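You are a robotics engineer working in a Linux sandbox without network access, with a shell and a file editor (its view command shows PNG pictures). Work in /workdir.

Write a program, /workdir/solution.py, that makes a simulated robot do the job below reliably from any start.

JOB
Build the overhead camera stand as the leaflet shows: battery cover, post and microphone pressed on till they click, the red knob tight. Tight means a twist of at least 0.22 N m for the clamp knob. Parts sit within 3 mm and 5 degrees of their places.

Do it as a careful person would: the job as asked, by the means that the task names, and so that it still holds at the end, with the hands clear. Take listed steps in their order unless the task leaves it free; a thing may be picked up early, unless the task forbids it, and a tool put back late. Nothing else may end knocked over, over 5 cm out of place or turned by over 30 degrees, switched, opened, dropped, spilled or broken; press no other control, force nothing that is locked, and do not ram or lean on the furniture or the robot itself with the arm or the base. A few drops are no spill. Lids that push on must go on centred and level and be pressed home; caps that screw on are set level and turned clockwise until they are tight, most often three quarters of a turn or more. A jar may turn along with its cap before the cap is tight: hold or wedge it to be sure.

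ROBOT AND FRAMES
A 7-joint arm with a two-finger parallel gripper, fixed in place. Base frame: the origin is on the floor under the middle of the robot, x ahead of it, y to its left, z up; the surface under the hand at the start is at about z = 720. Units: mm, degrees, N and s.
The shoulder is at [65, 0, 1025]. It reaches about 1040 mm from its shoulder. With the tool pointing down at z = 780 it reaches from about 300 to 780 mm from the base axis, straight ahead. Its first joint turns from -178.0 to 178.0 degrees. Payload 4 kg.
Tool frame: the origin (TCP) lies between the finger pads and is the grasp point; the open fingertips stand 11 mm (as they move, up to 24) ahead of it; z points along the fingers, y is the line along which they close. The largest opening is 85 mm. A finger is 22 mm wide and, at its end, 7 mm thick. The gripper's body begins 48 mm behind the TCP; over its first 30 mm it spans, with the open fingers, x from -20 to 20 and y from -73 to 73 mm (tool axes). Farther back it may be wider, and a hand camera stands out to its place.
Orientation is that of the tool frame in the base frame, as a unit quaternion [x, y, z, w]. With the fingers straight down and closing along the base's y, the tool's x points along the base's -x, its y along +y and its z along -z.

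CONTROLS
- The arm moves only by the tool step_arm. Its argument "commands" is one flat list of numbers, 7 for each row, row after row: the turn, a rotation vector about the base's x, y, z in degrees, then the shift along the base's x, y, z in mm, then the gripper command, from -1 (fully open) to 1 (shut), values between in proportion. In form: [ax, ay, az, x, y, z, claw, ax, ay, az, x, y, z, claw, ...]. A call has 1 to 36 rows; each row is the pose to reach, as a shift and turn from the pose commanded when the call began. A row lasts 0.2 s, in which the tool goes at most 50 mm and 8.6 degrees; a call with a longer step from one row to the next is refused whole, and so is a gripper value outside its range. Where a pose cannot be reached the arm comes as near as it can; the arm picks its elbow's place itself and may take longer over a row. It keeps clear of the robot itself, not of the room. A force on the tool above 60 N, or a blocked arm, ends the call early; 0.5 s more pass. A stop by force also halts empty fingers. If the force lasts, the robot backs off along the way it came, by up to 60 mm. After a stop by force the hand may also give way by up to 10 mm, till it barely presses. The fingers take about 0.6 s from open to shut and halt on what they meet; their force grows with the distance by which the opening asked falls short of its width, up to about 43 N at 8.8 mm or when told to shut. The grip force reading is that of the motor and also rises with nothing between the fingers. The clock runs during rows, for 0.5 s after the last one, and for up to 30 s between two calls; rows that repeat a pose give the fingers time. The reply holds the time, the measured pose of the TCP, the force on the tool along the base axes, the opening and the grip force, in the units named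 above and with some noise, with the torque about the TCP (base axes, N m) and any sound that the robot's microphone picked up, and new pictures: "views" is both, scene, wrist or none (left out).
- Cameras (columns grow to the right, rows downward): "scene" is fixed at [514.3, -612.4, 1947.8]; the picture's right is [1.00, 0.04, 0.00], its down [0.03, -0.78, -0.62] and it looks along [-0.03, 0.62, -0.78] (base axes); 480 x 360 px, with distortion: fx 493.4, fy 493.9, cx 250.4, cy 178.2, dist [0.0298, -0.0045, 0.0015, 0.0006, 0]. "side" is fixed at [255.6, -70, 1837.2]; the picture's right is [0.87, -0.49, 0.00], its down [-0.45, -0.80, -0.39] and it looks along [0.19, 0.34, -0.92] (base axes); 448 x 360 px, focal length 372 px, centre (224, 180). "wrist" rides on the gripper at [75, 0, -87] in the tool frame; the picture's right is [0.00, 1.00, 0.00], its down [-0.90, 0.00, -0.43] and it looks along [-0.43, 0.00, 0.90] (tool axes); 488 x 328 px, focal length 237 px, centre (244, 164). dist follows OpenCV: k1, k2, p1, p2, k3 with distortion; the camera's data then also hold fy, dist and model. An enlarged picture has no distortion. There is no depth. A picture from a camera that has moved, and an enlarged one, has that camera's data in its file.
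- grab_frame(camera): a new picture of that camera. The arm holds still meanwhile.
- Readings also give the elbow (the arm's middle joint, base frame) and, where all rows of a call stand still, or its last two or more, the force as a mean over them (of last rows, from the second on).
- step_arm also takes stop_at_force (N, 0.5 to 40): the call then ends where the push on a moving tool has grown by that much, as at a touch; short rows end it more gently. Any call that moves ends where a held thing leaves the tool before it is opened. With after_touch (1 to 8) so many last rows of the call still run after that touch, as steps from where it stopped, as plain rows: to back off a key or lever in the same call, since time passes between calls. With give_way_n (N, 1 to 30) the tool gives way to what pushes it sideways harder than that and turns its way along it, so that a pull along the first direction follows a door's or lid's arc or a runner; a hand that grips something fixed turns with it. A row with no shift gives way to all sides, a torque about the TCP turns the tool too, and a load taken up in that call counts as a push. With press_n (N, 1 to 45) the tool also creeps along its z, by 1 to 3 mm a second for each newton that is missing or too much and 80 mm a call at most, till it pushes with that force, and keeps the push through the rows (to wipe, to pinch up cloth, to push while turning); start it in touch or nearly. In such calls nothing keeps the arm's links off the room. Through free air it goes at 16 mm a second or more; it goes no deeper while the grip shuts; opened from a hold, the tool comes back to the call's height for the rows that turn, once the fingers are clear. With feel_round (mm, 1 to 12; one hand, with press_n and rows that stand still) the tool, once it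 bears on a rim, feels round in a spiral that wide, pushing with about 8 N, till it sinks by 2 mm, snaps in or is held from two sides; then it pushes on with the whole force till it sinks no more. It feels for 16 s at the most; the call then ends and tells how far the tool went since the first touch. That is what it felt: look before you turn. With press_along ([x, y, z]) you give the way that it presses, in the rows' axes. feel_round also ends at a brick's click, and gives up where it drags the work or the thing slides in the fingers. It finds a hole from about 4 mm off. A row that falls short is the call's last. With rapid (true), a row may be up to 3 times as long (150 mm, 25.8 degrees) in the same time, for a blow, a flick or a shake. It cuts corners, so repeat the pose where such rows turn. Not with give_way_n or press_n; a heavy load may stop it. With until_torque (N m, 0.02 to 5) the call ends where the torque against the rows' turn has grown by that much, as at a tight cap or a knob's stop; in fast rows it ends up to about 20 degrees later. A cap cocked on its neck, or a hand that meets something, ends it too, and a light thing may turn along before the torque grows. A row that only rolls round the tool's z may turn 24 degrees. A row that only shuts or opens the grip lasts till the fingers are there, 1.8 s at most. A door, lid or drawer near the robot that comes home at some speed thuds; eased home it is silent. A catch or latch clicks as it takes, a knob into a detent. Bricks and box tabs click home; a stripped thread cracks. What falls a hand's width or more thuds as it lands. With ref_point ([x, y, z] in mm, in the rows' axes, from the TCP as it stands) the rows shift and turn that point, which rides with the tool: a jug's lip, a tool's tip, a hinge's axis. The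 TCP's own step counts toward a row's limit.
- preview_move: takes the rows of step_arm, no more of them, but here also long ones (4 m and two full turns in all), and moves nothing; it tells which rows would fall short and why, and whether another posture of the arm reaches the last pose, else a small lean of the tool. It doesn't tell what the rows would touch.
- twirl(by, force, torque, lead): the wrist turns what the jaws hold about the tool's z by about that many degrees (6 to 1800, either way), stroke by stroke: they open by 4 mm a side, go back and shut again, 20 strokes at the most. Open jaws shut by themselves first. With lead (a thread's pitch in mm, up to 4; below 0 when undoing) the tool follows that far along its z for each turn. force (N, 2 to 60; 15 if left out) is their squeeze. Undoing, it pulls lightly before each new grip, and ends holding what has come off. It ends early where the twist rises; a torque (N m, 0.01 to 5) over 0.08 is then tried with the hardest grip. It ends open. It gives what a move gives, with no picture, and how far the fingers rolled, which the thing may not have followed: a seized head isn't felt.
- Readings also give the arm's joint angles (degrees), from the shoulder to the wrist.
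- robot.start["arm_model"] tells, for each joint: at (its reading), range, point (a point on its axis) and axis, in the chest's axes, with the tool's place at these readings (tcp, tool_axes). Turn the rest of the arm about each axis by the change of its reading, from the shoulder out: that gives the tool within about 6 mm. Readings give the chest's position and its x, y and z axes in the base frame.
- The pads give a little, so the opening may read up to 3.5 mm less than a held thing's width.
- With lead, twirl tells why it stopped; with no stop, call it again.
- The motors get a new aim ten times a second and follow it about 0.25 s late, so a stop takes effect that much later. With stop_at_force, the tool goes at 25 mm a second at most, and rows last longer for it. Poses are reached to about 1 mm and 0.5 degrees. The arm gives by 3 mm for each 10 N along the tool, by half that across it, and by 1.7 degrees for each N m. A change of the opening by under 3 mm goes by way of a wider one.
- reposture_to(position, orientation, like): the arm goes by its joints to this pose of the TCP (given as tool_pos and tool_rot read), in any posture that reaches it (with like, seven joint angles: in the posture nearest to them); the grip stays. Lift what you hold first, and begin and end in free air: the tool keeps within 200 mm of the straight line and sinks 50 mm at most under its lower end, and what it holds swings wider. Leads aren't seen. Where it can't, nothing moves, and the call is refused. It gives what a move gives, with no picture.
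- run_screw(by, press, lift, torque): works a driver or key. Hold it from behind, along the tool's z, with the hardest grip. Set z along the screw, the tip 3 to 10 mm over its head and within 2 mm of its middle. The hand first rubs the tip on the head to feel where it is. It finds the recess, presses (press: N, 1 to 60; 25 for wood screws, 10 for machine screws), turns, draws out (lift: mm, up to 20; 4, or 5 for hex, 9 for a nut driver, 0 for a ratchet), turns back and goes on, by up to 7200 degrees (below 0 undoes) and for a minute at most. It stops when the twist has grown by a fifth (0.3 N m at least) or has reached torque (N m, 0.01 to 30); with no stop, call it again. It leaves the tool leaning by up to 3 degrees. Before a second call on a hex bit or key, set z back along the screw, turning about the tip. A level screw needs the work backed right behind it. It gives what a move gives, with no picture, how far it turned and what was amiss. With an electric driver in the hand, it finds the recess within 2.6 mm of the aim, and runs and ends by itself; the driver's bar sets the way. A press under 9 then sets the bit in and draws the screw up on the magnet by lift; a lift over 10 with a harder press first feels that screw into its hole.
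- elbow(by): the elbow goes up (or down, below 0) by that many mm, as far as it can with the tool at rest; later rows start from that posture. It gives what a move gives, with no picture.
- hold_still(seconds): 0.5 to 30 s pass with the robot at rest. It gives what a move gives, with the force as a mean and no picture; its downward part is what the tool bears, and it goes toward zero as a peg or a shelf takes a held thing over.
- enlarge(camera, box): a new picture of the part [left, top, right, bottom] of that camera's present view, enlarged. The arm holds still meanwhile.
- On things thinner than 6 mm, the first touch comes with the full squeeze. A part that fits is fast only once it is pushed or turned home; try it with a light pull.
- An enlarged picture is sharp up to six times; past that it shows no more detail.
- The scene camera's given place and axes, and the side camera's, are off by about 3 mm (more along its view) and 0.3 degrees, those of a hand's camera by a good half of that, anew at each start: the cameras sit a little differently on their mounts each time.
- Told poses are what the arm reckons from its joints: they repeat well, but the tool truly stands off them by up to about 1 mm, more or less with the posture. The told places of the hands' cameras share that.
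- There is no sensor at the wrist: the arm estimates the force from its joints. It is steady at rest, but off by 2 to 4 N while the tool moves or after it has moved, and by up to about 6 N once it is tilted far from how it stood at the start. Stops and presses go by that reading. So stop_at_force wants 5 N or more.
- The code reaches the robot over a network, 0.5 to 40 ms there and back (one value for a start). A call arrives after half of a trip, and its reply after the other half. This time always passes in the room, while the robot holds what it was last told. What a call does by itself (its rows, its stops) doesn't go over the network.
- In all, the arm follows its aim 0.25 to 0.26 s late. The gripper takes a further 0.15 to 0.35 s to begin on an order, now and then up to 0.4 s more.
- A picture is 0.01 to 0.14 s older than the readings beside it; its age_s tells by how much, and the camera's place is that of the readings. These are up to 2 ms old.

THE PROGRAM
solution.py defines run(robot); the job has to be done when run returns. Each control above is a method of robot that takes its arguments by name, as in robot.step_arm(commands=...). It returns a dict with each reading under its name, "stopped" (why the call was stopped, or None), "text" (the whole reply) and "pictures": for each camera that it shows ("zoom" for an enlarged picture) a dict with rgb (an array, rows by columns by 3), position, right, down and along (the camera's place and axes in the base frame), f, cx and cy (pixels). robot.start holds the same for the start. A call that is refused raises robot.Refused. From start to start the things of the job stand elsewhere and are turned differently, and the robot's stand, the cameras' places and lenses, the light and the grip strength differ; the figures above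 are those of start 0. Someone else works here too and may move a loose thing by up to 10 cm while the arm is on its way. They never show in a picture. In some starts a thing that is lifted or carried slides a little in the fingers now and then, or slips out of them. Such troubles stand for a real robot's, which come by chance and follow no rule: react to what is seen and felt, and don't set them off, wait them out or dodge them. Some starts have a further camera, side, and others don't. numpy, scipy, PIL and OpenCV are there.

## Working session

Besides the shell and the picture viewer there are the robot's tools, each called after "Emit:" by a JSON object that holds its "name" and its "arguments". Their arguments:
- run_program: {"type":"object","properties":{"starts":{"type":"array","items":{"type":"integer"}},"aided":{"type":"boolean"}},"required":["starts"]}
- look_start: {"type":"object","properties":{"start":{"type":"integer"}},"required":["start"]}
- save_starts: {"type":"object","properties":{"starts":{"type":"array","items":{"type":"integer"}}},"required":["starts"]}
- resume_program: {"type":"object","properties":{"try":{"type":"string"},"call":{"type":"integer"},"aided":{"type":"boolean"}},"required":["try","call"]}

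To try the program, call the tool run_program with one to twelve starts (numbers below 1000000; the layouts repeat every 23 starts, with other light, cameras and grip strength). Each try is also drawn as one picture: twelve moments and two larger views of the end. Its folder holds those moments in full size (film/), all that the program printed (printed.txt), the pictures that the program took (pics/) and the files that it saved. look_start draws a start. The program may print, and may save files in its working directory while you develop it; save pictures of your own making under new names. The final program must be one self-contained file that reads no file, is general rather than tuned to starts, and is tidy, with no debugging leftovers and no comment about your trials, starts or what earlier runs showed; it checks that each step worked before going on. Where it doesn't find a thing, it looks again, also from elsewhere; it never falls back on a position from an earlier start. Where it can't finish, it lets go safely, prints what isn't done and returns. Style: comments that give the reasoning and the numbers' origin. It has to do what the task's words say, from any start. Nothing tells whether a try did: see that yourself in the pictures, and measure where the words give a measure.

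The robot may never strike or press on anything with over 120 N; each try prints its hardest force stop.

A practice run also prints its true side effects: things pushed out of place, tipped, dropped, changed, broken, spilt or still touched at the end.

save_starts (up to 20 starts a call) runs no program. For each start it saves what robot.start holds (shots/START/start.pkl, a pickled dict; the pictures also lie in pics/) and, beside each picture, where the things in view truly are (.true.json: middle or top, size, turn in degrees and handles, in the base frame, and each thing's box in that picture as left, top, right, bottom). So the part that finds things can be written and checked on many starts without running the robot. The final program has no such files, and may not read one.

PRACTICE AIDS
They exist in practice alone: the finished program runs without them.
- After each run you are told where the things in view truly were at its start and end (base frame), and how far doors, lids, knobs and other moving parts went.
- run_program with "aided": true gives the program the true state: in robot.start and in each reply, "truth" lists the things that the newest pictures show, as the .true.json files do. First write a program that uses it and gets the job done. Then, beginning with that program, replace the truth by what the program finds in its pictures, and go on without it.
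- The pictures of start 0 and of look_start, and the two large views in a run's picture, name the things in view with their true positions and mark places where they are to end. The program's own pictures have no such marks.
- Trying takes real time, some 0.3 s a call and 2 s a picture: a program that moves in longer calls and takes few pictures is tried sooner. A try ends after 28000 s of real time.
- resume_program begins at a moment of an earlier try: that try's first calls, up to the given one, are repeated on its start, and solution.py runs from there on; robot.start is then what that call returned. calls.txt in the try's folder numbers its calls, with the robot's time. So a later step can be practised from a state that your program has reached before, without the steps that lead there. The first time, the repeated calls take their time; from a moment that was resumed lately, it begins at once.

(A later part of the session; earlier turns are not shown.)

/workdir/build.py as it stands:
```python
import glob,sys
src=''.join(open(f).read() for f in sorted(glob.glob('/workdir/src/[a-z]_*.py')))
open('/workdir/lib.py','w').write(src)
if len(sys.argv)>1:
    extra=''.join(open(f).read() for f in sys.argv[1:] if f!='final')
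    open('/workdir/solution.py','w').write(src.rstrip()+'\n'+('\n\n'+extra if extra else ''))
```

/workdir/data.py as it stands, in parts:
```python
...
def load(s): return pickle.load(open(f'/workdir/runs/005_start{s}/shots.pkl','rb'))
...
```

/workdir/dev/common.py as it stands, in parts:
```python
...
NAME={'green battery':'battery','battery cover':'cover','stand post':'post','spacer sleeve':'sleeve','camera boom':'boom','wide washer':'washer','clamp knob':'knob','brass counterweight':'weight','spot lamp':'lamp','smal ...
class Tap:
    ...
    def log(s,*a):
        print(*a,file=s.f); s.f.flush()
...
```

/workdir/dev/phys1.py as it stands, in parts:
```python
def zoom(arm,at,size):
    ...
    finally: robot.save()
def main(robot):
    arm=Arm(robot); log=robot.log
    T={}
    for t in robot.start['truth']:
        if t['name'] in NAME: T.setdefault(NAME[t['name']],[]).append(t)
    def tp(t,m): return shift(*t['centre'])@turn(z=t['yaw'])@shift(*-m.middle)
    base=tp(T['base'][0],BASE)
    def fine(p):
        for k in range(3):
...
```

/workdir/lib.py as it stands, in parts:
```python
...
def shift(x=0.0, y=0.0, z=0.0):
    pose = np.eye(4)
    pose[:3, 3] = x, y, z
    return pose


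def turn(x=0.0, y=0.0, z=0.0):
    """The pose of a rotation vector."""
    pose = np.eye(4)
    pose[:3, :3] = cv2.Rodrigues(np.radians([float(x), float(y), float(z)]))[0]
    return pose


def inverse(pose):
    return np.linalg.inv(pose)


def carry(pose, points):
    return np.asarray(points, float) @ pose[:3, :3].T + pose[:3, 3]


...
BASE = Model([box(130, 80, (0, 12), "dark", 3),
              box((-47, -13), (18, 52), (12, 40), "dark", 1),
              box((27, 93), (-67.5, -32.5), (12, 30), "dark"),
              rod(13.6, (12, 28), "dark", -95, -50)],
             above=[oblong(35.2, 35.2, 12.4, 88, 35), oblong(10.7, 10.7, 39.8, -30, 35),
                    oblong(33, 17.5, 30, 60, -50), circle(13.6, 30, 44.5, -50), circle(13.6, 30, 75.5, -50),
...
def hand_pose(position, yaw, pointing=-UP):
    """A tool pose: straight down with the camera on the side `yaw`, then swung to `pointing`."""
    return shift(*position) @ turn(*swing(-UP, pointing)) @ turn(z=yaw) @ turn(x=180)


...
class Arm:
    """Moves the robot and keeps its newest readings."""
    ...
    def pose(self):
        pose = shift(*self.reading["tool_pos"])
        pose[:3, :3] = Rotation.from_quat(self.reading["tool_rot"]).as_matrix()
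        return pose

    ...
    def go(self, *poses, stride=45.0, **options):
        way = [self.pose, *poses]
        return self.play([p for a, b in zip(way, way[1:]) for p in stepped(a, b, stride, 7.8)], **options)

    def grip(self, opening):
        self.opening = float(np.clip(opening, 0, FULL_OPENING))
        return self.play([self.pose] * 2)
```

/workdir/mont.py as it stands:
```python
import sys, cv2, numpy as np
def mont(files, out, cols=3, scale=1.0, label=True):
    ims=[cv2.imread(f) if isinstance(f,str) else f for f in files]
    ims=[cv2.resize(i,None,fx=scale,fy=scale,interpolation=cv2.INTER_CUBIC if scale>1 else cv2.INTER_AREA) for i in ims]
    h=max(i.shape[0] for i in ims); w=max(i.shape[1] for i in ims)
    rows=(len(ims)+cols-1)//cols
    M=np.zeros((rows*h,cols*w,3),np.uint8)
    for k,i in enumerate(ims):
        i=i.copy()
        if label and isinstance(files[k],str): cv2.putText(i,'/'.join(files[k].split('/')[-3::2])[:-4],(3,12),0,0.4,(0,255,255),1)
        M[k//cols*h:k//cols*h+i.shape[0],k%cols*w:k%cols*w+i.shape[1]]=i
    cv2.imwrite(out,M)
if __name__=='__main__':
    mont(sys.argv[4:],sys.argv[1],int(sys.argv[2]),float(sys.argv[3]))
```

```bash
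cd /workdir && cat > dev/lg.sh <<'EOF'
#!/bin/bash
sed -E "s/\"joints allow[^]]*\],? ?//; s/; the commanded pose[^{]*//; s/, 'stopped in row.*//; s/\{'stopped in row.*//; s/the force on the tool changed by as much as was asked/FORCE/; s/step_arm //; s/\{\}//" "$@"
EOF
chmod +x dev/lg.sh; dev/lg.sh runs/006_start7/log.txt | grep -E "=====|stop_at|press_n|twirl \{|twirl 0|TRUTH|touch:|stopped|heard|sound" | grep -v "^stopped in\|stand base" | cut -c1-330 | sed 's/allow a turn.*//' | sed -n '12,200p'
```

```text
  TRUTH green battery [ 88.4 -50.2  44. ] 39.0 60 [18. 70.]
===== cover
  60 22 {'stop_at_force': 7} t 83.9 [448.8, 307.3, 838.2] F [-0.9, -0.8, 1.0] M [0.17, -0.15, -0.02] w 42.2 41.7 stopped in row 8: FORCE
  touch: above seat 42.7  
  61 8 {'press_n': 12, 'feel_round': 4} t 101.0 [448.6, 311.3, 838.1] F [-2.0, -1.4, 7.0] M [-0.27, -0.43, -0.05] w 42.2 41.9  {'mean force': [-0.11, -1.49, 6.79], 'the tool went since the first touch': [0.2, 4.1, 0.0]}
the tool went since the first touch: [0.2, 4.1, 0.0]
  62 8 {'press_n': 15} t 103.1 [450.1, 309.9, 833.4] F [-1.4, -3.2, 12.2] M [-0.32, -0.49, -0.01] w 42.2 41.2  {'mean force': [-1.77, -2.45, 12.33], }
  63 8 {'press_n': 25} t 105.3 [447.5, 314.5, 821.0] F [-5.1, -0.3, 20.0] M [-0.03, -0.36, 0.04] w 42.2 41.9  {'mean force': [-3.21, -2.01, 18.09], }
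  64 8 {'press_n': 35} t 107.4 [447.7, 315.1, 819.8] F [-8.7, -0.7, 35.3] M [-0.2, 0.15, 0.02] w 42.2 42.2  {'mean force': [-8.12, -0.53, 32.95], }
  TRUTH battery cover [ 54.4 -44.5  69. ] -45.0 21 [ 30. 108.]
===== post
  84 14 {'stop_at_force': 7} t 133.4 [444.7, 430.6, 886.5] F [-1.3, -2.0, -2.1] M [0.08, -0.16, 0.08] w 19.8 41.8 stopped in row 14: FORCE{'heard': 'snap'
  touch: above seat -1.0 about the tool's z of: [290.0, -120.0]
heard: snap
  85 8 {'press_n': 15} t 135.6 [444.8, 430.7, 886.5] F [-4.2, -5.1, 14.1] M [-0.1, 0.05, 0.06] w 19.8 41.8  {'mean force': [-3.83, -4.65, 12.19], }
  86 8 {'press_n': 25} t 137.7 [444.8, 430.7, 886.4] F [-5.0, -7.2, 23.0] M [-0.17, 0.08, 0.12] w 19.8 41.6  {'mean force': [-4.8, -7.1, 22.23], }
  87 8 {'press_n': 35} t 139.8 [444.5, 431.5, 875.4] F [-7.5, -9.6, 26.7] M [-0.08, -0.05, 0.02] w 19.8 42.4  {'mean force': [-6.8, -9.45, 28.62], }
  TRUTH stand post [-29.7  35.4  94. ] -135.0 0 [ 13. 176.]
===== sleeve
  108 36 {'stop_at_force': 7} t 165.9 [444.8, 431.6, 900.9] F [-0.8, 0.7, 0.7] M [-0.05, -0.07, 0.2] w 31.7 41.9  
  109 12 {'stop_at_force': 7} t 169.0 [444.5, 430.9, 871.7] F [-0.1, 0.5, 1.8] M [0.23, -0.02, 0.07] w 31.7 41.3 stopped in row 12: FORCE
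  touch: above seat 0.2 llow a turn about the tool's z of: [290.0, -120.0]
  TRUTH spacer sleeve [-30.4  34.6  94. ] 135.0 0 [ 48. 140.]
===== boom
  130 17 {'stop_at_force': 7} t 192.2 [444.8, 431.7, 898.4] F [-0.2, -0.5, 1.3] M [0.13, -0.05, 0.13] w 35.8 41.5 stopped in row 17: FORCE
  touch: above seat -0.1 llow a turn about the tool's z of: [290.0, -120.0]
  TRUTH camera boom [  3.5  34.6 158. ] -45.0 5 [128. 187.]
===== washer
  151 10 {'stop_at_force': 7} t 217.3 [444.3, 431.2, 917.8] F [0.1, 0.0, 1.9] M [0.33, -0.03, 0.16] w 30.7 42.0 stopped in row 10: FORCE
  touch: above seat 1.3 llow a turn about the tool's z of: [290.0, -120.0]
  TRUTH wide washer [-29.7  35.4 165. ] 30.0 5 [162. 168.]
===== knob
  172 9 {'stop_at_force': 7} t 242.2 [445.0, 431.1, 940.7] F [-0.3, -0.5, 0.9] M [0.2, 0.03, 0.2] w 38.1 41.9 stopped in row 6: FORCE
  touch: above seat 7.2 
  173 twirl 0 {'by': 1800, 'force': 25, 'torque': 0.35, 'lead': 1.25} t 309.0 [444.6, 431.7, 937.9] F [0.1, -0.2, 0.0] M [0.29, 0.01, -0.06] w 55.7 0.1  {'mean force': [0.26, -0.61, 0.04], 'fingers rolled': 990.0, 'strokes': 6}
  174 twirl 0 {'by': 1800, 'force': 25, 'torque': 0.35, 'lead': 1.25} t 371.6 [445.1, 431.0, 936.3] F [1.2, 0.2, -0.4] M [0.27, 0.22, 0.1] w 55.7 0.0  {'mean force': [0.42, -0.21, -0.59], 'fingers rolled': 720.0, 'strokes': 5}
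  175 twirl 0 {'by': 1800, 'force': 25, 'torque': 0.35, 'lead': 1.25} t 416.8 [444.7, 430.6, 935.8] F [0.0, -0.1, -0.5] M [0.28, 0.04, -0.03] w 38.1 41.7 it has come off its thread and is still held {'fingers rolled': 475.0, 'strokes': 4}
stopped: it has come off its thread and is still held
  177 2  t 418.2 [444.7, 430.6, 935.8] F [-0.8, -0.6, -1.2] M [0.31, 0.07, 0.01] w 58.2 0.1  {'mean force': [-0.64, -0.48, -1.09], 'heard': 'pop'}
  TRUTH clamp knob [-29.7  35.4 178. ] 20.0 0 [165. 191.]
===== weight
  182 1  t 426.0 [358.2, 149.7, 749.6] F [-1.4, -0.6, 3.5] M [0.03, -0.1, -0.01] w 64.6 1.2  {'heard': 'snap'}
  196 15 {'stop_at_force': 7} t 442.6 [395.9, 479.7, 942.6] F [-0.7, 0.0, -1.8] M [0.15, 0.12, -0.05] w 40.0 42.2 stopped in row 5: FORCE{'heard': 'pop'
  touch: above seat 31.1 n about the tool's z of: [280.0, -120.0]
heard: pop
  197 8 {'press_n': 12, 'feel_round': 4} t 445.5 [395.3, 480.9, 916.1] F [0.1, 0.1, 1.0] M [0.15, 0.05, 0.14] w 40.0 41.4 stopped in row 8: it sank and bears again, or is held from two sides{'mean force': [-1.32, 0.08, 2.36], 'the tool went since the first touch': [-0.6, 1.1, -26.4], 'heard': 'snap'
the tool went since the first touch: [-0.6, 1.1, -26.4]
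heard: snap
  TRUTH brass counterweight [-97.6  35.4 161. ] -76.0 0 [150. 172.]
===== lamp
  218 9 {'stop_at_force': 7} t 472.7 [485.8, 391.4, 913.9] F [-0.6, -0.1, 0.9] M [0.06, -0.26, 0.25] w 38.1 41.8 stopped in row 8: FORCE
  touch: above seat 5.4 
  219 8 {'press_n': 12, 'feel_round': 4} t 477.2 [486.3, 391.4, 913.9] F [-0.8, 0.3, 2.2] M [0.24, -0.05, 0.14] w 38.1 42.2 stopped in row 8: it sank and bears again, or is held from two sides{'mean force': [-0.03, -1.13, 7.33], 'the tool went since the first touch': [0.6, 0.2, 0.1]
the tool went since the first touch: [0.6, 0.2, 0.1]
  TRUTH spot lamp [ 27.6  37.5 164. ] 47.0 48 [138. 189.]
===== camera
  240 13 {'stop_at_force': 7} t 501.1 [527.8, 347.4, 930.1] F [0.8, 1.1, 1.7] M [-0.22, 0.02, 0.01] w 41.9 41.8 stopped in row 8: FORCE
  touch: above seat 15.6 
  241 8 {'press_n': 12, 'feel_round': 4} t 504.9 [528.7, 345.9, 912.2] F [-0.2, -0.2, 0.1] M [0.17, 0.17, -0.13] w 41.9 41.1 stopped in row 8: it sank and bears again, or is held from two sides{'mean force': [0.23, 0.09, 4.82], 'the tool went since the first touch': [0.8, -1.6, -17.8], 'heard': 'pop'
the tool went since the first touch: [0.8, -1.6, -17.8]
heard: pop
  243 2  t 506.2 [529.0, 345.8, 911.9] F [0.3, 1.1, -0.7] M [0.03, 0.02, -0.08] w 62.1 0.0  {'mean force': [0.12, 0.84, -0.17], 'heard': 'snap'}
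  TRUTH small camera [ 88.4  34.6 156. ] 135.0 0 [134. 178.]
===== mic
  261 10 {'stop_at_force': 7} t 530.7 [339.1, 416.8, 817.0] F [-0.6, -0.4, 1.1] M [0.36, -0.09, 0.12] w 17.6 42.4 stopped in row 10: FORCE{'heard': 'snap'
  touch: above seat -2.5 about the tool's z of: [300.0, -140.0]
heard: snap
  262 8 {'press_n': 15} t 532.8 [339.1, 416.9, 817.0] F [-1.8, -3.4, 15.2] M [0.21, -0.02, 0.1] w 17.6 42.3  {'mean force': [-1.59, -2.91, 13.18], }
  263 8 {'press_n': 25} t 535.0 [339.1, 417.0, 817.0] F [-3.5, -5.8, 24.3] M [0.16, -0.05, 0.1] w 17.6 41.8  {'mean force': [-3.3, -5.72, 23.41], }
  264 8 {'press_n': 35} t 537.1 [338.7, 417.4, 799.0] F [-4.6, -5.2, 24.3] M [-0.21, 0.4, 0.23] w 17.6 41.3  {'mean force': [-4.36, -5.57, 27.21], }
  TRUTH pencil microphone [-95.5 -48.8  50. ] -32.0 0 [12. 87.]
===== foam
  285 15 {'stop_at_force': 7} t 563.3 [338.8, 417.4, 852.8] F [-0.8, 0.1, 0.3] M [0.2, -0.16, 0.1] w 25.0 5.4 stopped in row 7: FORCE
  touch: above seat 25.3 
  286 8 {'press_n': 12, 'feel_round': 4} t 567.9 [338.4, 418.5, 829.5] F [-0.1, 1.5, 0.5] M [-0.04, 0.05, 0.09] w 28.5 0.8 stopped in row 8: the held thing left the tool{'mean force': [-0.4, 0.0, 6.81], 'the tool went since the first touch': [0.3, 0.1, -22.4]
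the tool went since the first touch: [0.3, 0.1, -22.4]
  287 8 {'press_n': 6} t 570.0 [337.1, 417.7, 828.3] F [-3.5, -2.1, 5.6] M [-0.11, 0.06, 0.09] w 23.7 3.5  {'mean force': [-2.89, -1.76, 5.28], }
  TRUTH foam windscreen [-255.3 -126.6   16. ] -140.0 90 [-4. 37.]
```

```bash
cd /workdir && dev/lg.sh runs/006_start7/log.txt | awk '/===== knob/,/===== camera/' | grep -vE "^(tool_|wrist_f|mean f|moment|width|finger_f|joint|elbow|chest)|   err" | cut -c1-260; echo; dev/lg.sh runs/006_start4/log.txt | grep -E "twirl 0|heard" | cut -c1-250
```

```text
===== knob
  156 15  t 223.2 [646.5, 279.8, 802.3] F [-0.4, -0.7, -1.0] M [0.13, -0.06, -0.1] w 62.1 0.0  
  158 1  t 224.7 [646.2, 280.1, 768.8] F [-0.9, 0.0, -1.7] M [0.15, -0.01, 0.17] w 62.1 0.1  
  159 1  t 226.2 [644.9, 280.0, 767.2] F [-0.3, 0.4, 0.2] M [0.13, 0.1, 0.05] w 62.1 0.1  
  160 1  t 226.9 [646.2, 280.3, 768.3] F [-1.1, -0.1, -1.5] M [0.29, -0.01, -0.01] w 62.1 0.0  
  161 2  t 228.8 [646.2, 280.2, 768.3] F [-1.7, -0.5, -0.7] M [0.33, -0.1, -0.06] w 38.1 41.1  {'mean force': [-1.31, -0.21, -1.06], }
  162 3  t 229.9 [646.3, 280.2, 768.5] F [-1.8, -0.4, -1.2] M [0.27, -0.15, -0.03] w 38.1 41.6  {'mean force': [-1.68, -0.43, -0.9], }
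  163 3  t 231.1 [646.4, 280.1, 799.2] F [-0.1, 0.9, -1.7] M [0.2, 0.15, -0.08] w 38.1 42.0  
  164 7  t 234.8 [643.8, 279.0, 1068.6] F [-0.6, -0.4, -0.9] M [0.13, -0.1, 0.05] w 38.1 41.6  {'out of reach, approached as far as the arm can': 'row 7 (row 7: joint 4, 6 at its end (1 is at the shoulder); short by 11.0 mm and 0.0 degrees)', }
  166 12  t 238.0 [472.2, 402.8, 969.5] F [0.6, 0.5, 0.1] M [0.14, 0.03, 0.01] w 38.1 41.7  
  168 1  t 238.9 [444.6, 431.1, 952.1] F [-0.2, -0.2, -0.3] M [0.09, -0.2, 0.12] w 38.1 42.0  
  169 1  t 239.7 [444.7, 430.8, 953.9] F [-0.8, 1.1, -1.2] M [-0.14, -0.12, -0.02] w 38.1 41.6  
  170 1  t 240.4 [444.8, 430.9, 953.4] F [-0.3, 0.0, -1.7] M [0.14, 0.06, 0.04] w 38.1 42.1  
  172 9 {'stop_at_force': 7} t 242.2 [445.0, 431.1, 940.7] F [-0.3, -0.5, 0.9] M [0.2, 0.03, 0.2] w 38.1 41.9 stopped in row 6: FORCE
  touch: above seat 7.2 allow a turn about the tool's z of: [290.0, -110.0]
stopped in row 6: FORCE
  173 twirl 0 {'by': 1800, 'force': 25, 'torque': 0.35, 'lead': 1.25} t 309.0 [444.6, 431.7, 937.9] F [0.1, -0.2, 0.0] M [0.29, 0.01, -0.06] w 55.7 0.1  {'mean force': [0.26, -0.61, 0.04], 'fingers rolled': 990.0, 'strokes': 6}
  twirl [0.1 0.7 4.4] t: 309.0
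fingers rolled: 990.0
strokes: 6
  174 twirl 0 {'by': 1800, 'force': 25, 'torque': 0.35, 'lead': 1.25} t 371.6 [445.1, 431.0, 936.3] F [1.2, 0.2, -0.4] M [0.27, 0.22, 0.1] w 55.7 0.0  {'mean force': [0.42, -0.21, -0.59], 'fingers rolled': 720.0, 'strokes': 5}
  twirl [0.6 0.  2.8] t: 371.6
fingers rolled: 720.0
strokes: 5
  175 twirl 0 {'by': 1800, 'force': 25, 'torque': 0.35, 'lead': 1.25} t 416.8 [444.7, 430.6, 935.8] F [0.0, -0.1, -0.5] M [0.28, 0.04, -0.03] w 38.1 41.7 it has come off its thread and is still held {'fingers rolled': 475.0, 'strokes': 4}
  twirl [ 0.2 -0.4  2.3] t: 416.8
fingers rolled: 475.0
strokes: 4
stopped: it has come off its thread and is still held
  177 2  t 418.2 [444.7, 430.6, 935.8] F [-0.8, -0.6, -1.2] M [0.31, 0.07, 0.01] w 58.2 0.1  {'mean force': [-0.64, -0.48, -1.09], 'heard': 'pop'}
  178 2  t 419.1 [444.9, 430.8, 995.9] F [-1.1, 0.7, -0.7] M [0.08, -0.12, 0.09] w 58.2 0.0  
  TRUTH clamp knob [-29.7  35.4 178. ] 20.0 0 [165. 191.]
  TRUTH camera stand base [-0.  0. 20.] -45.0 0 [ 0. 40.]
===== weight
  180 24  t 425.3 [358.6, 149.7, 785.7] F [-0.1, 0.1, -0.7] M [0.08, -0.04, 0.01] w 64.3 0.0  
  182 1  t 426.0 [358.2, 149.7, 749.6] F [-1.4, -0.6, 3.5] M [0.03, -0.1, -0.01] w 64.6 1.2  {'heard': 'snap'}
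  183 1  t 426.8 [357.8, 149.8, 749.5] F [-0.9, -1.7, 3.5] M [0.07, 0.0, -0.09] w 64.6 0.8  
  184 1  t 427.5 [357.9, 150.1, 749.7] F [0.0, -1.8, 4.3] M [0.08, 0.07, -0.06] w 64.6 0.9  
  185 2  t 429.5 [362.1, 149.5, 754.3] F [3.2, -4.7, 10.6] M [0.01, -0.4, -0.03] w 40.0 41.9  {'mean force': [2.37, -4.06, 9.36], }
  186 3  t 430.7 [362.1, 149.6, 754.3] F [3.2, -4.6, 10.6] M [-0.01, -0.42, -0.04] w 40.0 41.6  {'mean force': [3.15, -4.61, 10.72], }
  187 2  t 431.8 [353.6, 151.1, 774.5] F [0.4, -0.4, -3.7] M [0.31, -0.01, -0.01] w 40.0 41.4  
  188 7  t 433.7 [357.4, 149.4, 1080.0] F [0.4, 1.1, -3.5] M [0.17, 0.09, -0.01] w 40.0 42.2  
  190 15  t 438.0 [425.4, 451.5, 961.8] F [0.7, 0.8, -2.8] M [0.09, 0.23, 0.08] w 40.0 42.0  
  192 1  t 439.5 [396.9, 479.0, 948.7] F [-0.3, -0.6, -2.8] M [0.2, 0.15, -0.09] w 40.0 41.4  
  193 1  t 440.3 [396.2, 478.7, 947.3] F [0.5, -0.4, -2.2] M [0.23, 0.23, 0.03] w 40.0 41.7  
  194 1  t 441.0 [396.4, 478.7, 947.5] F [0.3, 0.0, -2.1] M [0.17, 0.2, 0.12] w 40.0 41.3  
  196 15 {'stop_at_force': 7} t 442.6 [395.9, 479.7, 942.6] F [-0.7, 0.0, -1.8] M [0.15, 0.12, -0.05] w 40.0 42.2 stopped in row 5: FORCE{'heard': 'pop'
  touch: above seat 31.1 n about the tool's z of: [280.0, -120.0]
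heard: pop
stopped in row 5: FORCE
  197 8 {'press_n': 12, 'feel_round': 4} t 445.5 [395.3, 480.9, 916.1] F [0.1, 0.1, 1.0] M [0.15, 0.05, 0.14] w 40.0 41.4 stopped in row 8: it sank and bears again, or is held from two sides{'mean force': [-1.32, 0.08, 2.36], 'the tool went since the first tou
  feel: above seat [-1.2  1.9  4.6] t: 445.5
the tool went since the first touch: [-0.6, 1.1, -26.4]
heard: snap
stopped in row 8: it sank and bears again, or is held from two sides
  199 2  t 446.9 [395.3, 480.9, 916.1] F [0.0, 0.2, 0.2] M [0.05, -0.04, 0.13] w 60.5 0.0  {'mean force': [0.28, 0.07, 0.51], }
  200 2  t 448.0 [395.1, 480.8, 975.6] F [-0.6, 1.2, -0.2] M [0.18, 0.04, 0.15] w 60.5 0.0  
  TRUTH brass counterweight [-97.6  35.4 161. ] -76.0 0 [150. 172.]
  TRUTH camera stand base [-0.  0. 20.] -45.0 0 [ 0. 40.]
===== lamp
  202 28  t 453.2 [723.0, 141.0, 999.3] F [-1.1, 0.6, 0.2] M [0.01, 0.01, 0.1] w 62.4 0.1  {'out of reach, approached as far as the arm can': 'row 22 (row 22: joint 4 at its end (1 is at the shoulder); short by 15.0 mm and 4.0 degrees)', }
  204 6  t 456.1 [750.0, 115.4, 759.1] F [0.0, -0.4, -0.1] M [0.16, -0.14, 0.03] w 62.4 0.1  
  205 1  t 456.8 [750.4, 113.0, 758.4] F [-0.1, 1.0, 0.7] M [0.03, -0.08, 0.19] w 62.4 0.1  
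  206 1  t 457.7 [749.3, 114.2, 758.7] F [0.1, 1.2, -0.6] M [0.01, 0.11, 0.1] w 62.4 0.0  
  207 2  t 459.2 [749.2, 114.1, 758.8] F [0.0, 1.2, -0.3] M [0.01, 0.09, 0.12] w 38.1 41.6  {'mean force': [0.12, 1.16, -0.43], }
  208 3  t 460.4 [749.2, 114.1, 758.8] F [0.1, 1.1, -0.4] M [0.01, 0.09, 0.13] w 38.1 41.8  {'mean force': [0.13, 1.06, -0.29], }
  209 2  t 461.3 [750.1, 113.9, 788.6] F [-0.8, 0.9, -1.7] M [0.07, 0.09, -0.12] w 38.1 42.0  
  210 7  t 463.7 [748.7, 114.4, 949.1] F [-0.2, 0.5, -2.7] M [0.09, -0.04, -0.17] w 38.1 41.4  {'out of reach, approached as far as the arm can': 'row 4 (row 4: joint 4 at its end (1 is at the shoulder); short by 6.0 mm and 0.0 degrees)', }
  212 13  t 467.3 [460.5, 416.4, 959.8] F [1.4, -6.6, 23.4] M [-0.23, -0.11, 0.16] w 38.1 42.0  
  214 2  t 468.3 [482.5, 393.8, 916.3] F [1.3, 1.6, 5.9] M [-0.11, -0.08, 0.19] w 38.1 42.1  
  215 1  t 469.0 [482.9, 389.8, 924.3] F [-0.2, 1.0, -2.0] M [0.0, 0.02, 0.13] w 38.1 41.5  
  216 1  t 470.5 [485.2, 389.8, 928.3] F [-0.8, 0.5, -1.5] M [-0.07, -0.1, 0.05] w 38.1 41.7  
  218 9 {'stop_at_force': 7} t 472.7 [485.8, 391.4, 913.9] F [-0.6, -0.1, 0.9] M [0.06, -0.26, 0.25] w 38.1 41.8 stopped in row 8: FORCE
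  touch: above seat 5.4 allow a turn about the tool's z of: [120.0, -290.0]
stopped in row 8: FORCE
  219 8 {'press_n': 12, 'feel_round': 4} t 477.2 [486.3, 391.4, 913.9] F [-0.8, 0.3, 2.2] M [0.24, -0.05, 0.14] w 38.1 42.2 stopped in row 8: it sank and bears again, or is held from two sides{'mean force': [-0.03, -1.13, 7.33], 'the tool went since the first 
  feel: above seat [1.5 0.7 5.4] t: 477.2
the tool went since the first touch: [0.6, 0.2, 0.1]
stopped in row 8: it sank and bears again, or is held from two sides
  221 2  t 479.0 [486.3, 391.5, 913.9] F [-0.5, 0.0, 1.1] M [0.29, 0.01, 0.19] w 58.2 0.1  {'mean force': [-0.56, 0.18, 1.44], }
  222 2  t 479.9 [486.3, 391.2, 973.3] F [-0.7, 0.3, -1.6] M [0.28, -0.04, 0.14] w 58.2 0.1  
  TRUTH spot lamp [ 27.6  37.5 164. ] 47.0 48 [138. 189.]
  TRUTH camera stand base [-0.  0. 20.] -45.0 0 [ 0. 40.]
===== camera

  85 14 {'stop_at_force': 7} t 126.2 [514.3, 290.0, 885.9] F [-2.5, 0.3, -1.3] M [-0.08, -0.08, -0.08] w 20.0 33.4 stopped in row 14: FORCE{'heard': 'snap'
heard: snap
  175 twirl 0 {'by': 1800, 'force': 25, 'torque': 0.35, 'lead': 1.25} t 324.8 [513.7, 290.8, 937.9] F [-1.1, 2.3, 1.7] M [-0.36, -0.19, -0.09] w 55.7 0.0  {'mean force': [-0.92, 2.09, 1.69], 'fingers rolled': 840.0, 'strokes': 6}
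  176 twirl 0 {'by': 1800, 'force': 25, 'torque': 0.35, 'lead': 1.25} t 386.1 [514.4, 291.1, 935.4] F [0.0, 0.9, 0.6] M [-0.25, -0.08, 0.0] w 55.7 0.1  {'mean force': [-0.12, 0.94, 0.73], 'fingers rolled': 720.0, 'strokes': 5}
  177 twirl 0 {'by': 1800, 'force': 25, 'torque': 0.35, 'lead': 1.25} t 454.0 [513.5, 291.3, 934.1] F [-1.1, 0.8, 0.5] M [-0.19, -0.08, -0.27] w 38.0 33.8 it has come off its thread and is still held {'fingers rolled': 629.0, 'strokes': 6}
```

```bash
cd /workdir && python3 -c "
import pickle,cv2
from mont import mont
S=pickle.load(open('runs/006_start7/shots.pkl','rb'))
sel=[c for c in S if c['tag'].split('_')[0] in ('knob','lamp','foam','washer')]
print([c['tag'] for c in sel])
mont([c['rgb'][...,::-1] for c in sel],'tmp/m.png',6,0.62)
"
```

```text
['washer', 'washer_held', 'washer_aim', 'washer_pre', 'washer_in', 'washer_after', 'knob', 'knob_held', 'knob_aim', 'knob_pre', 'knob_in', 'knob_after', 'lamp', 'lamp_held', 'lamp_aim', 'lamp_pre', 'lamp_in', 'lamp_after', 'foam', 'foam_held', 'foam_aim', 'foam_pre', 'foam_in', 'foam_after']
```

View /workdir/tmp/m.png

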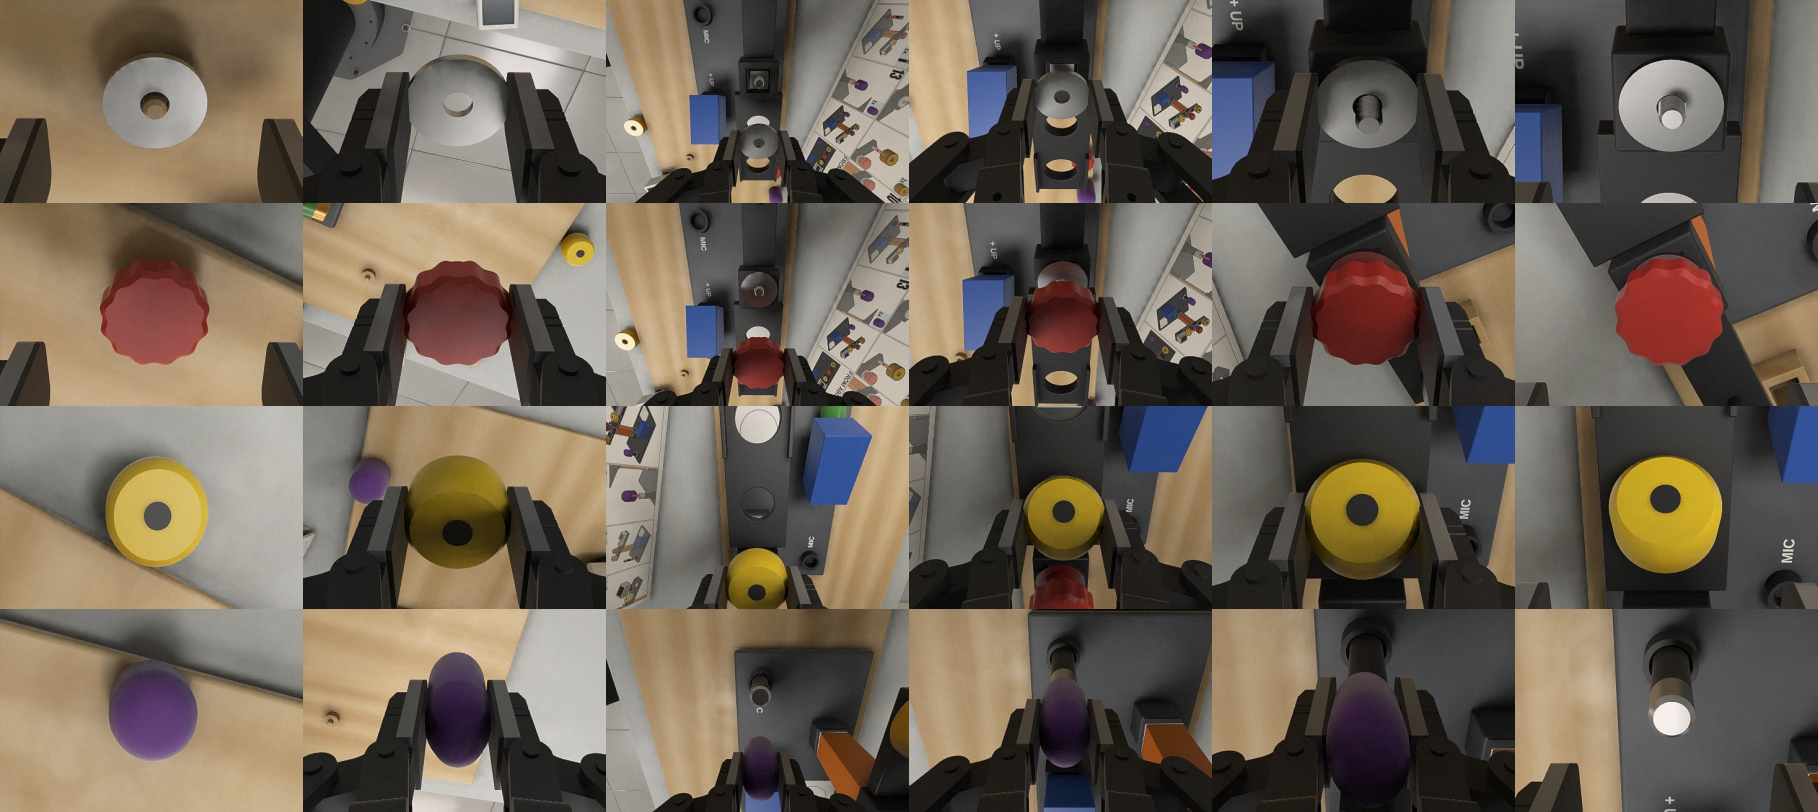

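```bash
cd /workdir && dev/lg.sh runs/006_start4/log.txt | grep -E "=====|stop_at|press_n|TRUTH|touch:|stopped" | grep -v "^stopped in\|stand base" | cut -c1-250 | sed 's/allow a turn.*//' | awk '/===== post/,/===== boom/; /===== mic/,0'; dev/lg.sh runs/006_start4/log.txt | awk '/===== sleeve/,/stop_at/' | cut -c1-200; cat runs/004_start7/printed.txt | grep -i -A12 "foam" | cut -c1-220 | head -40
```

```text
===== post
  85 14 {'stop_at_force': 7} t 126.2 [514.3, 290.0, 885.9] F [-2.5, 0.3, -1.3] M [-0.08, -0.08, -0.08] w 20.0 33.4 stopped in row 14: FORCE{'heard': 'snap'
  touch: above seat -1.6 about the tool's z of: [140.0, -300.0]
  86 8 {'press_n': 15} t 128.3 [514.3, 290.0, 885.9] F [-6.2, -1.2, 14.4] M [-0.22, 0.23, 0.02] w 20.0 33.7  {'mean force': [-5.67, -0.79, 12.39], }
  87 8 {'press_n': 25} t 130.4 [514.4, 290.1, 885.8] F [-8.8, -2.8, 22.4] M [-0.17, 0.25, -0.01] w 20.0 33.5  {'mean force': [-8.53, -2.7, 22.37], }
  88 8 {'press_n': 35} t 132.6 [514.5, 290.1, 885.4] F [-11.7, -5.1, 33.1] M [-0.25, 0.33, -0.11] w 20.0 33.4  {'mean force': [-11.4, -4.83, 32.1], }
  TRUTH stand post [-31.8  36.1  94. ] -135.0 0 [ 13. 176.]
===== sleeve
  101 6  t 147.9 [354.2, 349.0, 1055.7] F [-0.5, 1.1, 0.5] M [-0.2, -0.08, -0.13] w 0.0 27.3 stopped in row 6: the held thing left the tool
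  109 36 {'stop_at_force': 7} t 159.7 [515.4, 289.7, 930.6] F [-1.0, 0.6, 0.2] M [-0.05, -0.11, -0.09] w 0.0 27.0 stopped in row 29: FORCE
  touch: above seat 59.1 
  110 8 {'press_n': 12, 'feel_round': 4} t 176.8 [515.9, 293.6, 930.5] F [-4.1, -2.3, 9.1] M [-0.34, -0.09, -0.16] w 0.0 27.5  {'mean force': [-2.68, -1.98, 8.42], 'the tool went since the first touch': [0.1, 3.9, -0.1]}
the tool went since the first touch: [0.1, 3.9, -0.1]
  TRUTH spacer sleeve [-186.7  -33.9   46. ] -149.0 0 [ 0. 92.]
===== boom
===== mic
  260 10 {'stop_at_force': 7} t 549.2 [408.7, 274.9, 833.3] F [0.3, 1.2, 0.5] M [-0.18, 0.05, -0.06] w 17.7 33.9 stopped in row 6: FORCE
  touch: above seat 13.8  
  261 8 {'press_n': 12, 'feel_round': 4} t 562.4 [410.7, 273.8, 791.3] F [-1.5, 1.1, 1.6] M [-0.15, -0.08, 0.08] w 17.7 33.6 stopped in row 8: it sank and bears again, or is held from two sides{'mean force': [-0.85, 2.07, 6.81], 'the tool went since 
the tool went since the first touch: [1.8, -1.6, -42.0]
  262 8 {'press_n': 15} t 564.5 [411.9, 274.4, 790.7] F [-3.2, -0.2, 15.1] M [-0.45, -0.08, 0.01] w 17.7 33.5  {'mean force': [-3.37, -0.02, 13.17], }
  263 8 {'press_n': 25} t 566.6 [413.9, 275.6, 788.6] F [-1.2, -0.3, 23.3] M [-0.41, -0.06, -0.06] w 17.7 34.0  {'mean force': [-2.52, -0.35, 22.16], }
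  264 8 {'press_n': 35} t 568.7 [415.6, 275.1, 783.5] F [-2.5, -2.1, 36.0] M [-0.48, 0.21, 0.1] w 17.7 33.3  {'mean force': [-1.88, -2.06, 31.71], }
  TRUTH pencil microphone [-55.9 -43.1  30. ] 2.0 75 [10. 50.]
===== foam
  285 15 {'stop_at_force': 7} t 595.8 [409.5, 274.5, 821.7] F [-0.3, 0.6, -0.1] M [-0.13, -0.33, 0.05] w 25.5 4.3  
  touch: above seat -5.8 nt: [-0.13, -0.33, 0.05]
  286 8 {'press_n': 6} t 597.9 [409.3, 273.9, 809.0] F [1.1, 1.7, 1.7] M [-0.33, -0.06, 0.05] w 25.5 4.2  {'mean force': [0.03, 1.59, 1.46], }
  TRUTH foam windscreen [-152.7  -94.8   16. ] -112.0 90 [-4. 37.]
===== sleeve
  93 16  t 140.3 [355.1, 348.7, 866.9] F [-0.8, 1.1, 0.6] M [-0.18, -0.09, 0.02] w 55.1 0.2  
  95 1  t 141.1 [355.1, 350.3, 823.9] F [-0.1, 1.1, 0.0] M [-0.12, -0.01, -0.12] w 55.1 0.0  
   err [0.1 1.3 0.4] [-0.06  0.22  0.1 ] [34.8, 38.4, -22.4, 101.0, 19.4, 44.6, -35.8] [469.  42. -19.]
  96 1  t 141.8 [354.8, 348.4, 823.4] F [-0.5, 2.0, -0.2] M [-0.23, 0.03, -0.12] w 55.1 0.0  
   err [-0.2 -0.6 -0.1] [-0.06  0.22  0.1 ] [34.7, 38.3, -22.4, 101.4, 19.5, 44.3, -35.8] [467.  42. -19.]
  97 1  t 142.5 [354.6, 348.3, 823.5] F [-0.1, 0.7, -0.8] M [-0.2, 0.07, -0.04] w 55.1 0.0  
   err [-0.4 -0.7  0. ] [-0.05 -0.25 -0.04] [35.2, 38.0, -22.1, 101.8, 19.8, 43.9, -36.4] [465.  41. -20.]
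  98 2  t 144.1 [354.8, 348.7, 823.6] F [0.2, 1.3, -0.7] M [-0.23, 0.04, 0.0] w 31.3 33.8  {'mean force': [0.21, 1.18, -0.92], }
  99 3  t 145.2 [354.8, 348.6, 823.6] F [0.4, 1.4, -0.5] M [-0.23, 0.07, 0.03] w 31.3 33.0  {'mean force': [0.34, 1.41, -0.58], }
  100 2  t 146.1 [355.3, 349.0, 853.9] F [0.5, 1.7, -0.5] M [-0.3, -0.13, -0.08] w 31.3 33.7  
  101 6  t 147.9 [354.2, 349.0, 1055.7] F [-0.5, 1.1, 0.5] M [-0.2, -0.08, -0.13] w 0.0 27.3 stopped in row 6: the held thing left the tool
  103 13  t 151.1 [488.3, 317.1, 1021.2] F [-0.1, 0.8, 0.6] M [-0.13, -0.22, 0.07] w 0.0 27.3  
  105 1  t 151.8 [515.0, 289.3, 1008.5] F [0.1, 0.5, 0.4] M [-0.07, -0.09, -0.18] w 0.0 27.1  
   err [-0.54  0.34  0.  ] [-0.12  0.3   0.08] [29.0, 33.7, -6.1, 67.0, 3.4, 79.7, -79.6] [611.  79. -78.]
  106 1  t 152.6 [516.0, 287.9, 1008.6] F [0.6, 0.4, -0.8] M [-0.11, 0.09, -0.16] w 0.0 27.2  
   err [ 0.46 -1.06  0.1 ] [-0.17  0.19  0.08] [28.9, 33.7, -6.1, 67.1, 3.4, 79.6, -79.5] [611.  79. -78.]
  107 1  t 153.3 [514.8, 288.9, 1008.6] F [0.7, 0.4, 0.8] M [-0.03, 0.23, -0.18] w 0.0 27.8  
   err [-0.74 -0.06  0.1 ] [ 0.34 -0.39 -0.39] [29.0, 33.1, -6.0, 68.1, 3.3, 78.5, -80.1] [607.  78. -78.]
  109 36 {'stop_at_force': 7} t 159.7 [515.4, 289.7, 930.6] F [-1.0, 0.6, 0.2] M [-0.05, -0.11, -0.09] w 0.0 27.0 stopped in row 29: FORCE
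shot 42 foam_top 0.7
go [711.  228.  860.5] err [ 0.3 -0.3 -0.2] [ 0.11  0.04 -0.08] [23.3, 64.1, 16.6, 33.6, -15.1, 83.5, 30.8] [0.0, -0.2, 0.2] None 217.3 1.4
go [711.  228.  767.5] err [-0.2  0.5  0. ] [ 0.11  0.04 -0.08] [23.7, 68.8, 15.4, 40.4, -15.2, 72.1, 31.7] [-0.6, -0.6, -0.9] None 218.8 1.2
shot 43 foam_open 0.7
go [710.8 228.5 767.5] err [ 0.   0.  -0.1] [-0.57 -0.11  0.  ] [24.0, 68.9, 15.7, 40.1, -14.9, 72.4, 31.3] [-0.7, 0.1, -1.3] None 220.0 1.6
GRIP foam 31.7 1.2
go [ 711.  228. 1070.] err [ -1.5   0.2 -93.5] [ 0.13 -0.32  0.03] [19.4, 68.3, 14.6, 1.6, -14.5, 109.9, 25.9] [-0.5, 0.2, -0.7] None 222.8 4.6
GRIP foam 31.7 0.8
shot 44 foam_held 1.0
go [ 447.   60. 1070.] err [-0.2 -1.   0.3] [0.31 0.08 0.29] [67.5, 27.1, 43.2, 92.3, 26.9, 83.6, -23.5] [0.1, -0.3, -1.0] None 225.9 3.9
shot 45 foam_profile 0.8
go [ 447.   60. 1070.] err [-0.1  1.2 -0.4] [ 2.8   0.13 -0.14] [74.3, 51.1, 46.8, 95.2, 40.1, 88.9, -36.3] [-2.3, -0.1, 1.7] stopped in row 6: the held thing left the tool; the commanded pose is now the measured one 227
shot 46 foam_under 0.8
go [ 447.   60. 1070.] err [ 0.8 -0.7  0. ] [0.32 0.17 0.04] [38.5, 12.6, 38.5, 90.1, -8.3, 80.2, 20.7] [-0.5, 0.8, 0.4] None 230.8 4.1
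go [ 711.  228. 1070.] err [-39.9 -25.7  -0.4] [-0.32 -0.13 -3.89] [19.5, 59.0, 27.3, 4.6, -25.8, 116.9, 24.1] [-1.1, -0.6, 0.2] None 233.2 3.6
go [711.  228.  777.5] err [-0.5  0.9  0.5] [0.11 0.04 0.13] [27.3, 69.0, 27.7, 40.4, -26.7, 74.8, 36.1] [-1.7, -0.6, -0.8] None 235.8 3.7
go [711.  228.  767.8] err [ 0.5 -0.1  0.7] [ 0.04 -0.11  0.13] [27.2, 69.6, 27.4, 40.8, -26.8, 73.7, 36.3] [-0.3, -0.2, 3.8] None 236.7 2.5
go [711.5 227.9 768.5] err [-0.3  0.  -0.8] [0. 0. 0.] [27.2, 69.6, 27.4, 41.0, -26.8, 73.5, 36.3] [0.4, 0.0, -0.4] None 237.8 1.9
go [ 711.  228. 1000.] err [ -1.5  -0.3 -25.2] [-0.06 -0.15 -0.33] [19.8, 68.1, 27.8, 1.9, -27.4, 110.1, 25.9] [-0.4, 0.0, -1.6] None 240.6 2.0
go [  94.9  466.3 1000. ] err [ 0.1 -0.1  0.8] [-0.06  0.15  0.29] [88.4, 23.7, 4.4, 84.9, -2.1, 71.6, 53.6] [0.2, -0.1, 0.3] None 245.6 3.7
go [ 94.9 466.3 915. ] err [-0.  -0.3 -1. ] [-0.13  0.3   0.18] [88.8, 28.8, 5.1, 93.9, -3.2, 57.6, 54.7] [-1.3, -0.6, 0.5] None 246.7 0.9
shot 47 cover_top 0.7
go [ 62. 497. 914.] err [0.  0.1 0.3] [-0.13 -0.32 -0.07] [92.8, 32.3, 4.7, 87.6, -2.6, 60.4, 49.4] [-0.1, -1.2, -0.3] None 247.7 0.8
go [ 62.  497.  783.5] err [ 0.1 -0.3 -0.1] [ 0.17 -0.19 -0.07] [92.0, 43.4, 3.7, 95.6, -3.6, 40.9, 50.3] [-0.3, -0.1, 0.1] None 249.4 1.4
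shot 48 cover_open 1.1
```

```bash
cd /workdir && python3 - <<'EOF'
s=open('dev/phys1.py').read()
head=s[:s.index('def main')]
open('dev/zoom.py','w').write(head)
EOF
cat > dev/phys2.py <<'EOF'
def main(robot):
    if robot.start['t']>100: return knob(robot)
    arm=Arm(robot); log=robot.log
    T={}
    for t in robot.start['truth']:
        if t['name'] in NAME: T.setdefault(NAME[t['name']],[]).append(t)
    def tp(t,m): return shift(*t['centre'])@turn(z=t['yaw'])@shift(*-m.middle)
    base=tp(T['base'][0],BASE)
    def hi(p,z=950): q=p.copy(); q[2,3]=z; return q
    def fine(p):
        arm.go(shift(z=12)@p); arm.go(shift(z=6)@p); arm.go(p); log('   err',np.round((arm.pose-p)[:3,3],2))
    def look(name,at):
        r=zoom(arm,at,90)
        for t in r['truth']:
            if NAME.get(t['name'])==name: log('  TRUTH',t['name'],np.round(carry(inverse(base),t['centre']),1),t['yaw'],t['tilt'],np.array(t['foot_top_z'])-732); return t
    def hp(p): return hand_pose(p,-45+180)
    # mic
    c=np.array(T['mic'][0]['centre']); arm.opening=42
    arm.go(hi(hp(c))); fine(hp([*c[:2],807-35+23.5])); arm.grip(0); arm.go(hi(arm.pose))
    m=carry(base,[-95,-50,12]); end=hp(m+[0,0,75-35+23.5])
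    arm.go(hi(end)); fine(shift(z=20)@end)
    for z in range(18,-4,-2):
        arm.go(shift(z=z)@end); log('   mic',z,np.round((arm.pose-end)[:3,3],1))
    arm.grip(40); arm.go(shift(z=60)@arm.pose); look('mic',m+[0,0,50])
    t=T['foam'][0]
    for mode,depth,w in (('light',28,31),('medium',28,29),('drop',28,27),('top',12,29)):
        log('=====',mode); robot.tag=mode
        c=np.array(t['centre']); arm.opening=56
        arm.go(hi(arm.pose),hi(hp(c))); fine(hp([*c[:2],c[2]+20-depth+23.5])); arm.grip(w); arm.go(shift(z=50)@arm.pose,stride=10); arm.go(hi(arm.pose))
        end=hp(m+[0,0,75+40-depth+23.5])
        arm.go(hi(end)); fine(shift(z=4)@end); look('foam',m+[0,0,90])
        if mode=='drop':
            arm.go(shift(z=-2)@end)
        else:
            for z in range(2,-34,-3):
                arm.go(shift(z=z)@end); log('   foam',z,np.round((arm.pose-end)[:3,3],1))
                if z in(-7,-19): look('foam',m+[0,0,80])
        look('foam',m+[0,0,80])
        arm.grip(50); arm.go(shift(z=50)@arm.pose); t=look('foam',m+[0,0,70])
        if t is None or t['tilt']>20: break
        arm.grip(0); arm.go(hp(m+[0,0,75+45+23.5])); arm.go(hp(m+[0,0,75+23.5]),stride=1.5,stop_at_force=5)
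        arm.go(shift(z=50)@arm.pose); arm.grip(56); t=look('foam',m+[0,0,70])
        if t is None or t['tilt']>20: break
def knob(robot):
    arm=Arm(robot); log=robot.log
    def roll(by,step=20,**kw):
        n=int(np.ceil(abs(by)/step)); z=arm.pose[:3,2]; claw=1-2*arm.opening/85
        arm.reading=robot.step_arm(commands=[float(x) for k in range(1,n+1) for x in [*(z*by*k/n),0,0,0,claw]],**kw)
        return arm.reading['stopped']
    def look():
        r=zoom(arm,arm.pose[:3,3]-[0,0,30],90)
        for t in r['truth']:
            if NAME.get(t['name']) in('knob','boom','post','washer'): log('  TRUTH',t['name'],t['centre'],t['yaw'],t['tilt'],np.array(t['foot_top_z'])-732)
    arm.opening=0
    KEY="joints allow a turn about the tool's z of"
    look()
    for k in range(14):
        by=min(arm.reading[KEY][0]-20,170)
        if roll(by,15,until_torque=0.15): break
        arm.grip(50); roll(-by); 
        if k%3==0: look()
        arm.grip(0)
    arm.grip(50); look(); roll(-60); arm.grip(0)
    for k in range(30):
        roll(5,2.5)
    look(); arm.grip(50); look()
EOF
python3 build.py dev/common.py dev/zoom.py dev/phys2.py && python3 -c "import solution"
```

```text
(no output)
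```

Emit:
{"name": "run_program", "arguments": {"starts": [7], "aided": true}}

```text
start 7: the program ran to its end; ended at 153 s after 155 calls; force stops 0; side effects: none; picture: runs/007_start7/film.png
truly, at the start (base frame, mm): green battery middle [177.0, 327.0, 745.0], turned -98.0 degrees; green battery middle [120.0, 387.0, 745.0], turned 116.0 degrees; spacer sleeve middle [203.0, 554.0, 778.0], turned 116.0 degrees; camera boom middle [341.0, 280.0, 751.0], turned -45.0 degrees; wide washer middle [487.0, 162.0, 741.0], turned -45.0 degrees; brass counterweight middle [358.0, 150.0, 731.0], turned -149.0 degrees; spot lamp middle [750.0, 114.0, 736.0], turned 60.0 degrees; small camera middle [485.0, 72.0, 754.0], turned 64.0 degrees; foam windscreen middle [711.0, 228.0, 752.0], turned 27.0 degrees; battery cover middle [62.0, 497.0, 760.0], turned 137.0 degrees; stand post middle [53.0, 610.0, 801.0], turned -136.0 degrees; clamp knob middle [646.0, 280.0, 745.0], turned -19.0 degrees; pencil microphone middle [204.0, 643.0, 769.0], turned -45.0 degrees; camera parts board middle [402.0, 346.0, 740.0], turned -45.0 degrees; camera stand base middle [441.0, 385.0, 752.0], turned -45.0 degrees
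truly, at the end (base frame, mm): green battery middle [177.0, 327.0, 745.0], turned -98.0 degrees; green battery middle [120.0, 387.0, 745.0], turned 116.0 degrees; spacer sleeve middle [203.0, 554.0, 778.0], turned 116.0 degrees; camera boom middle [341.0, 280.0, 751.0], turned -45.0 degrees; wide washer middle [487.0, 162.0, 741.0], turned -45.0 degrees; brass counterweight middle [358.0, 150.0, 731.0], turned -149.0 degrees; spot lamp middle [750.0, 114.0, 736.0], turned 60.0 degrees; small camera middle [485.0, 72.0, 754.0], turned 64.0 degrees; foam windscreen middle [339.0, 417.0, 813.0], turned 30.0 degrees; battery cover middle [62.0, 497.0, 760.0], turned 137.0 degrees; stand post middle [53.0, 610.0, 801.0], turned -136.0 degrees; clamp knob middle [646.0, 280.0, 745.0], turned -19.0 degrees; pencil microphone middle [339.0, 417.0, 782.0], turned -46.0 degrees; camera stand base middle [441.0, 385.0, 752.0], turned -45.0 degrees; camera parts board middle [402.0, 346.0, 740.0], turned -45.0 degrees; camera stand leaflet middle [660.0, 562.0, 853.0], turned -61.0 degrees
```

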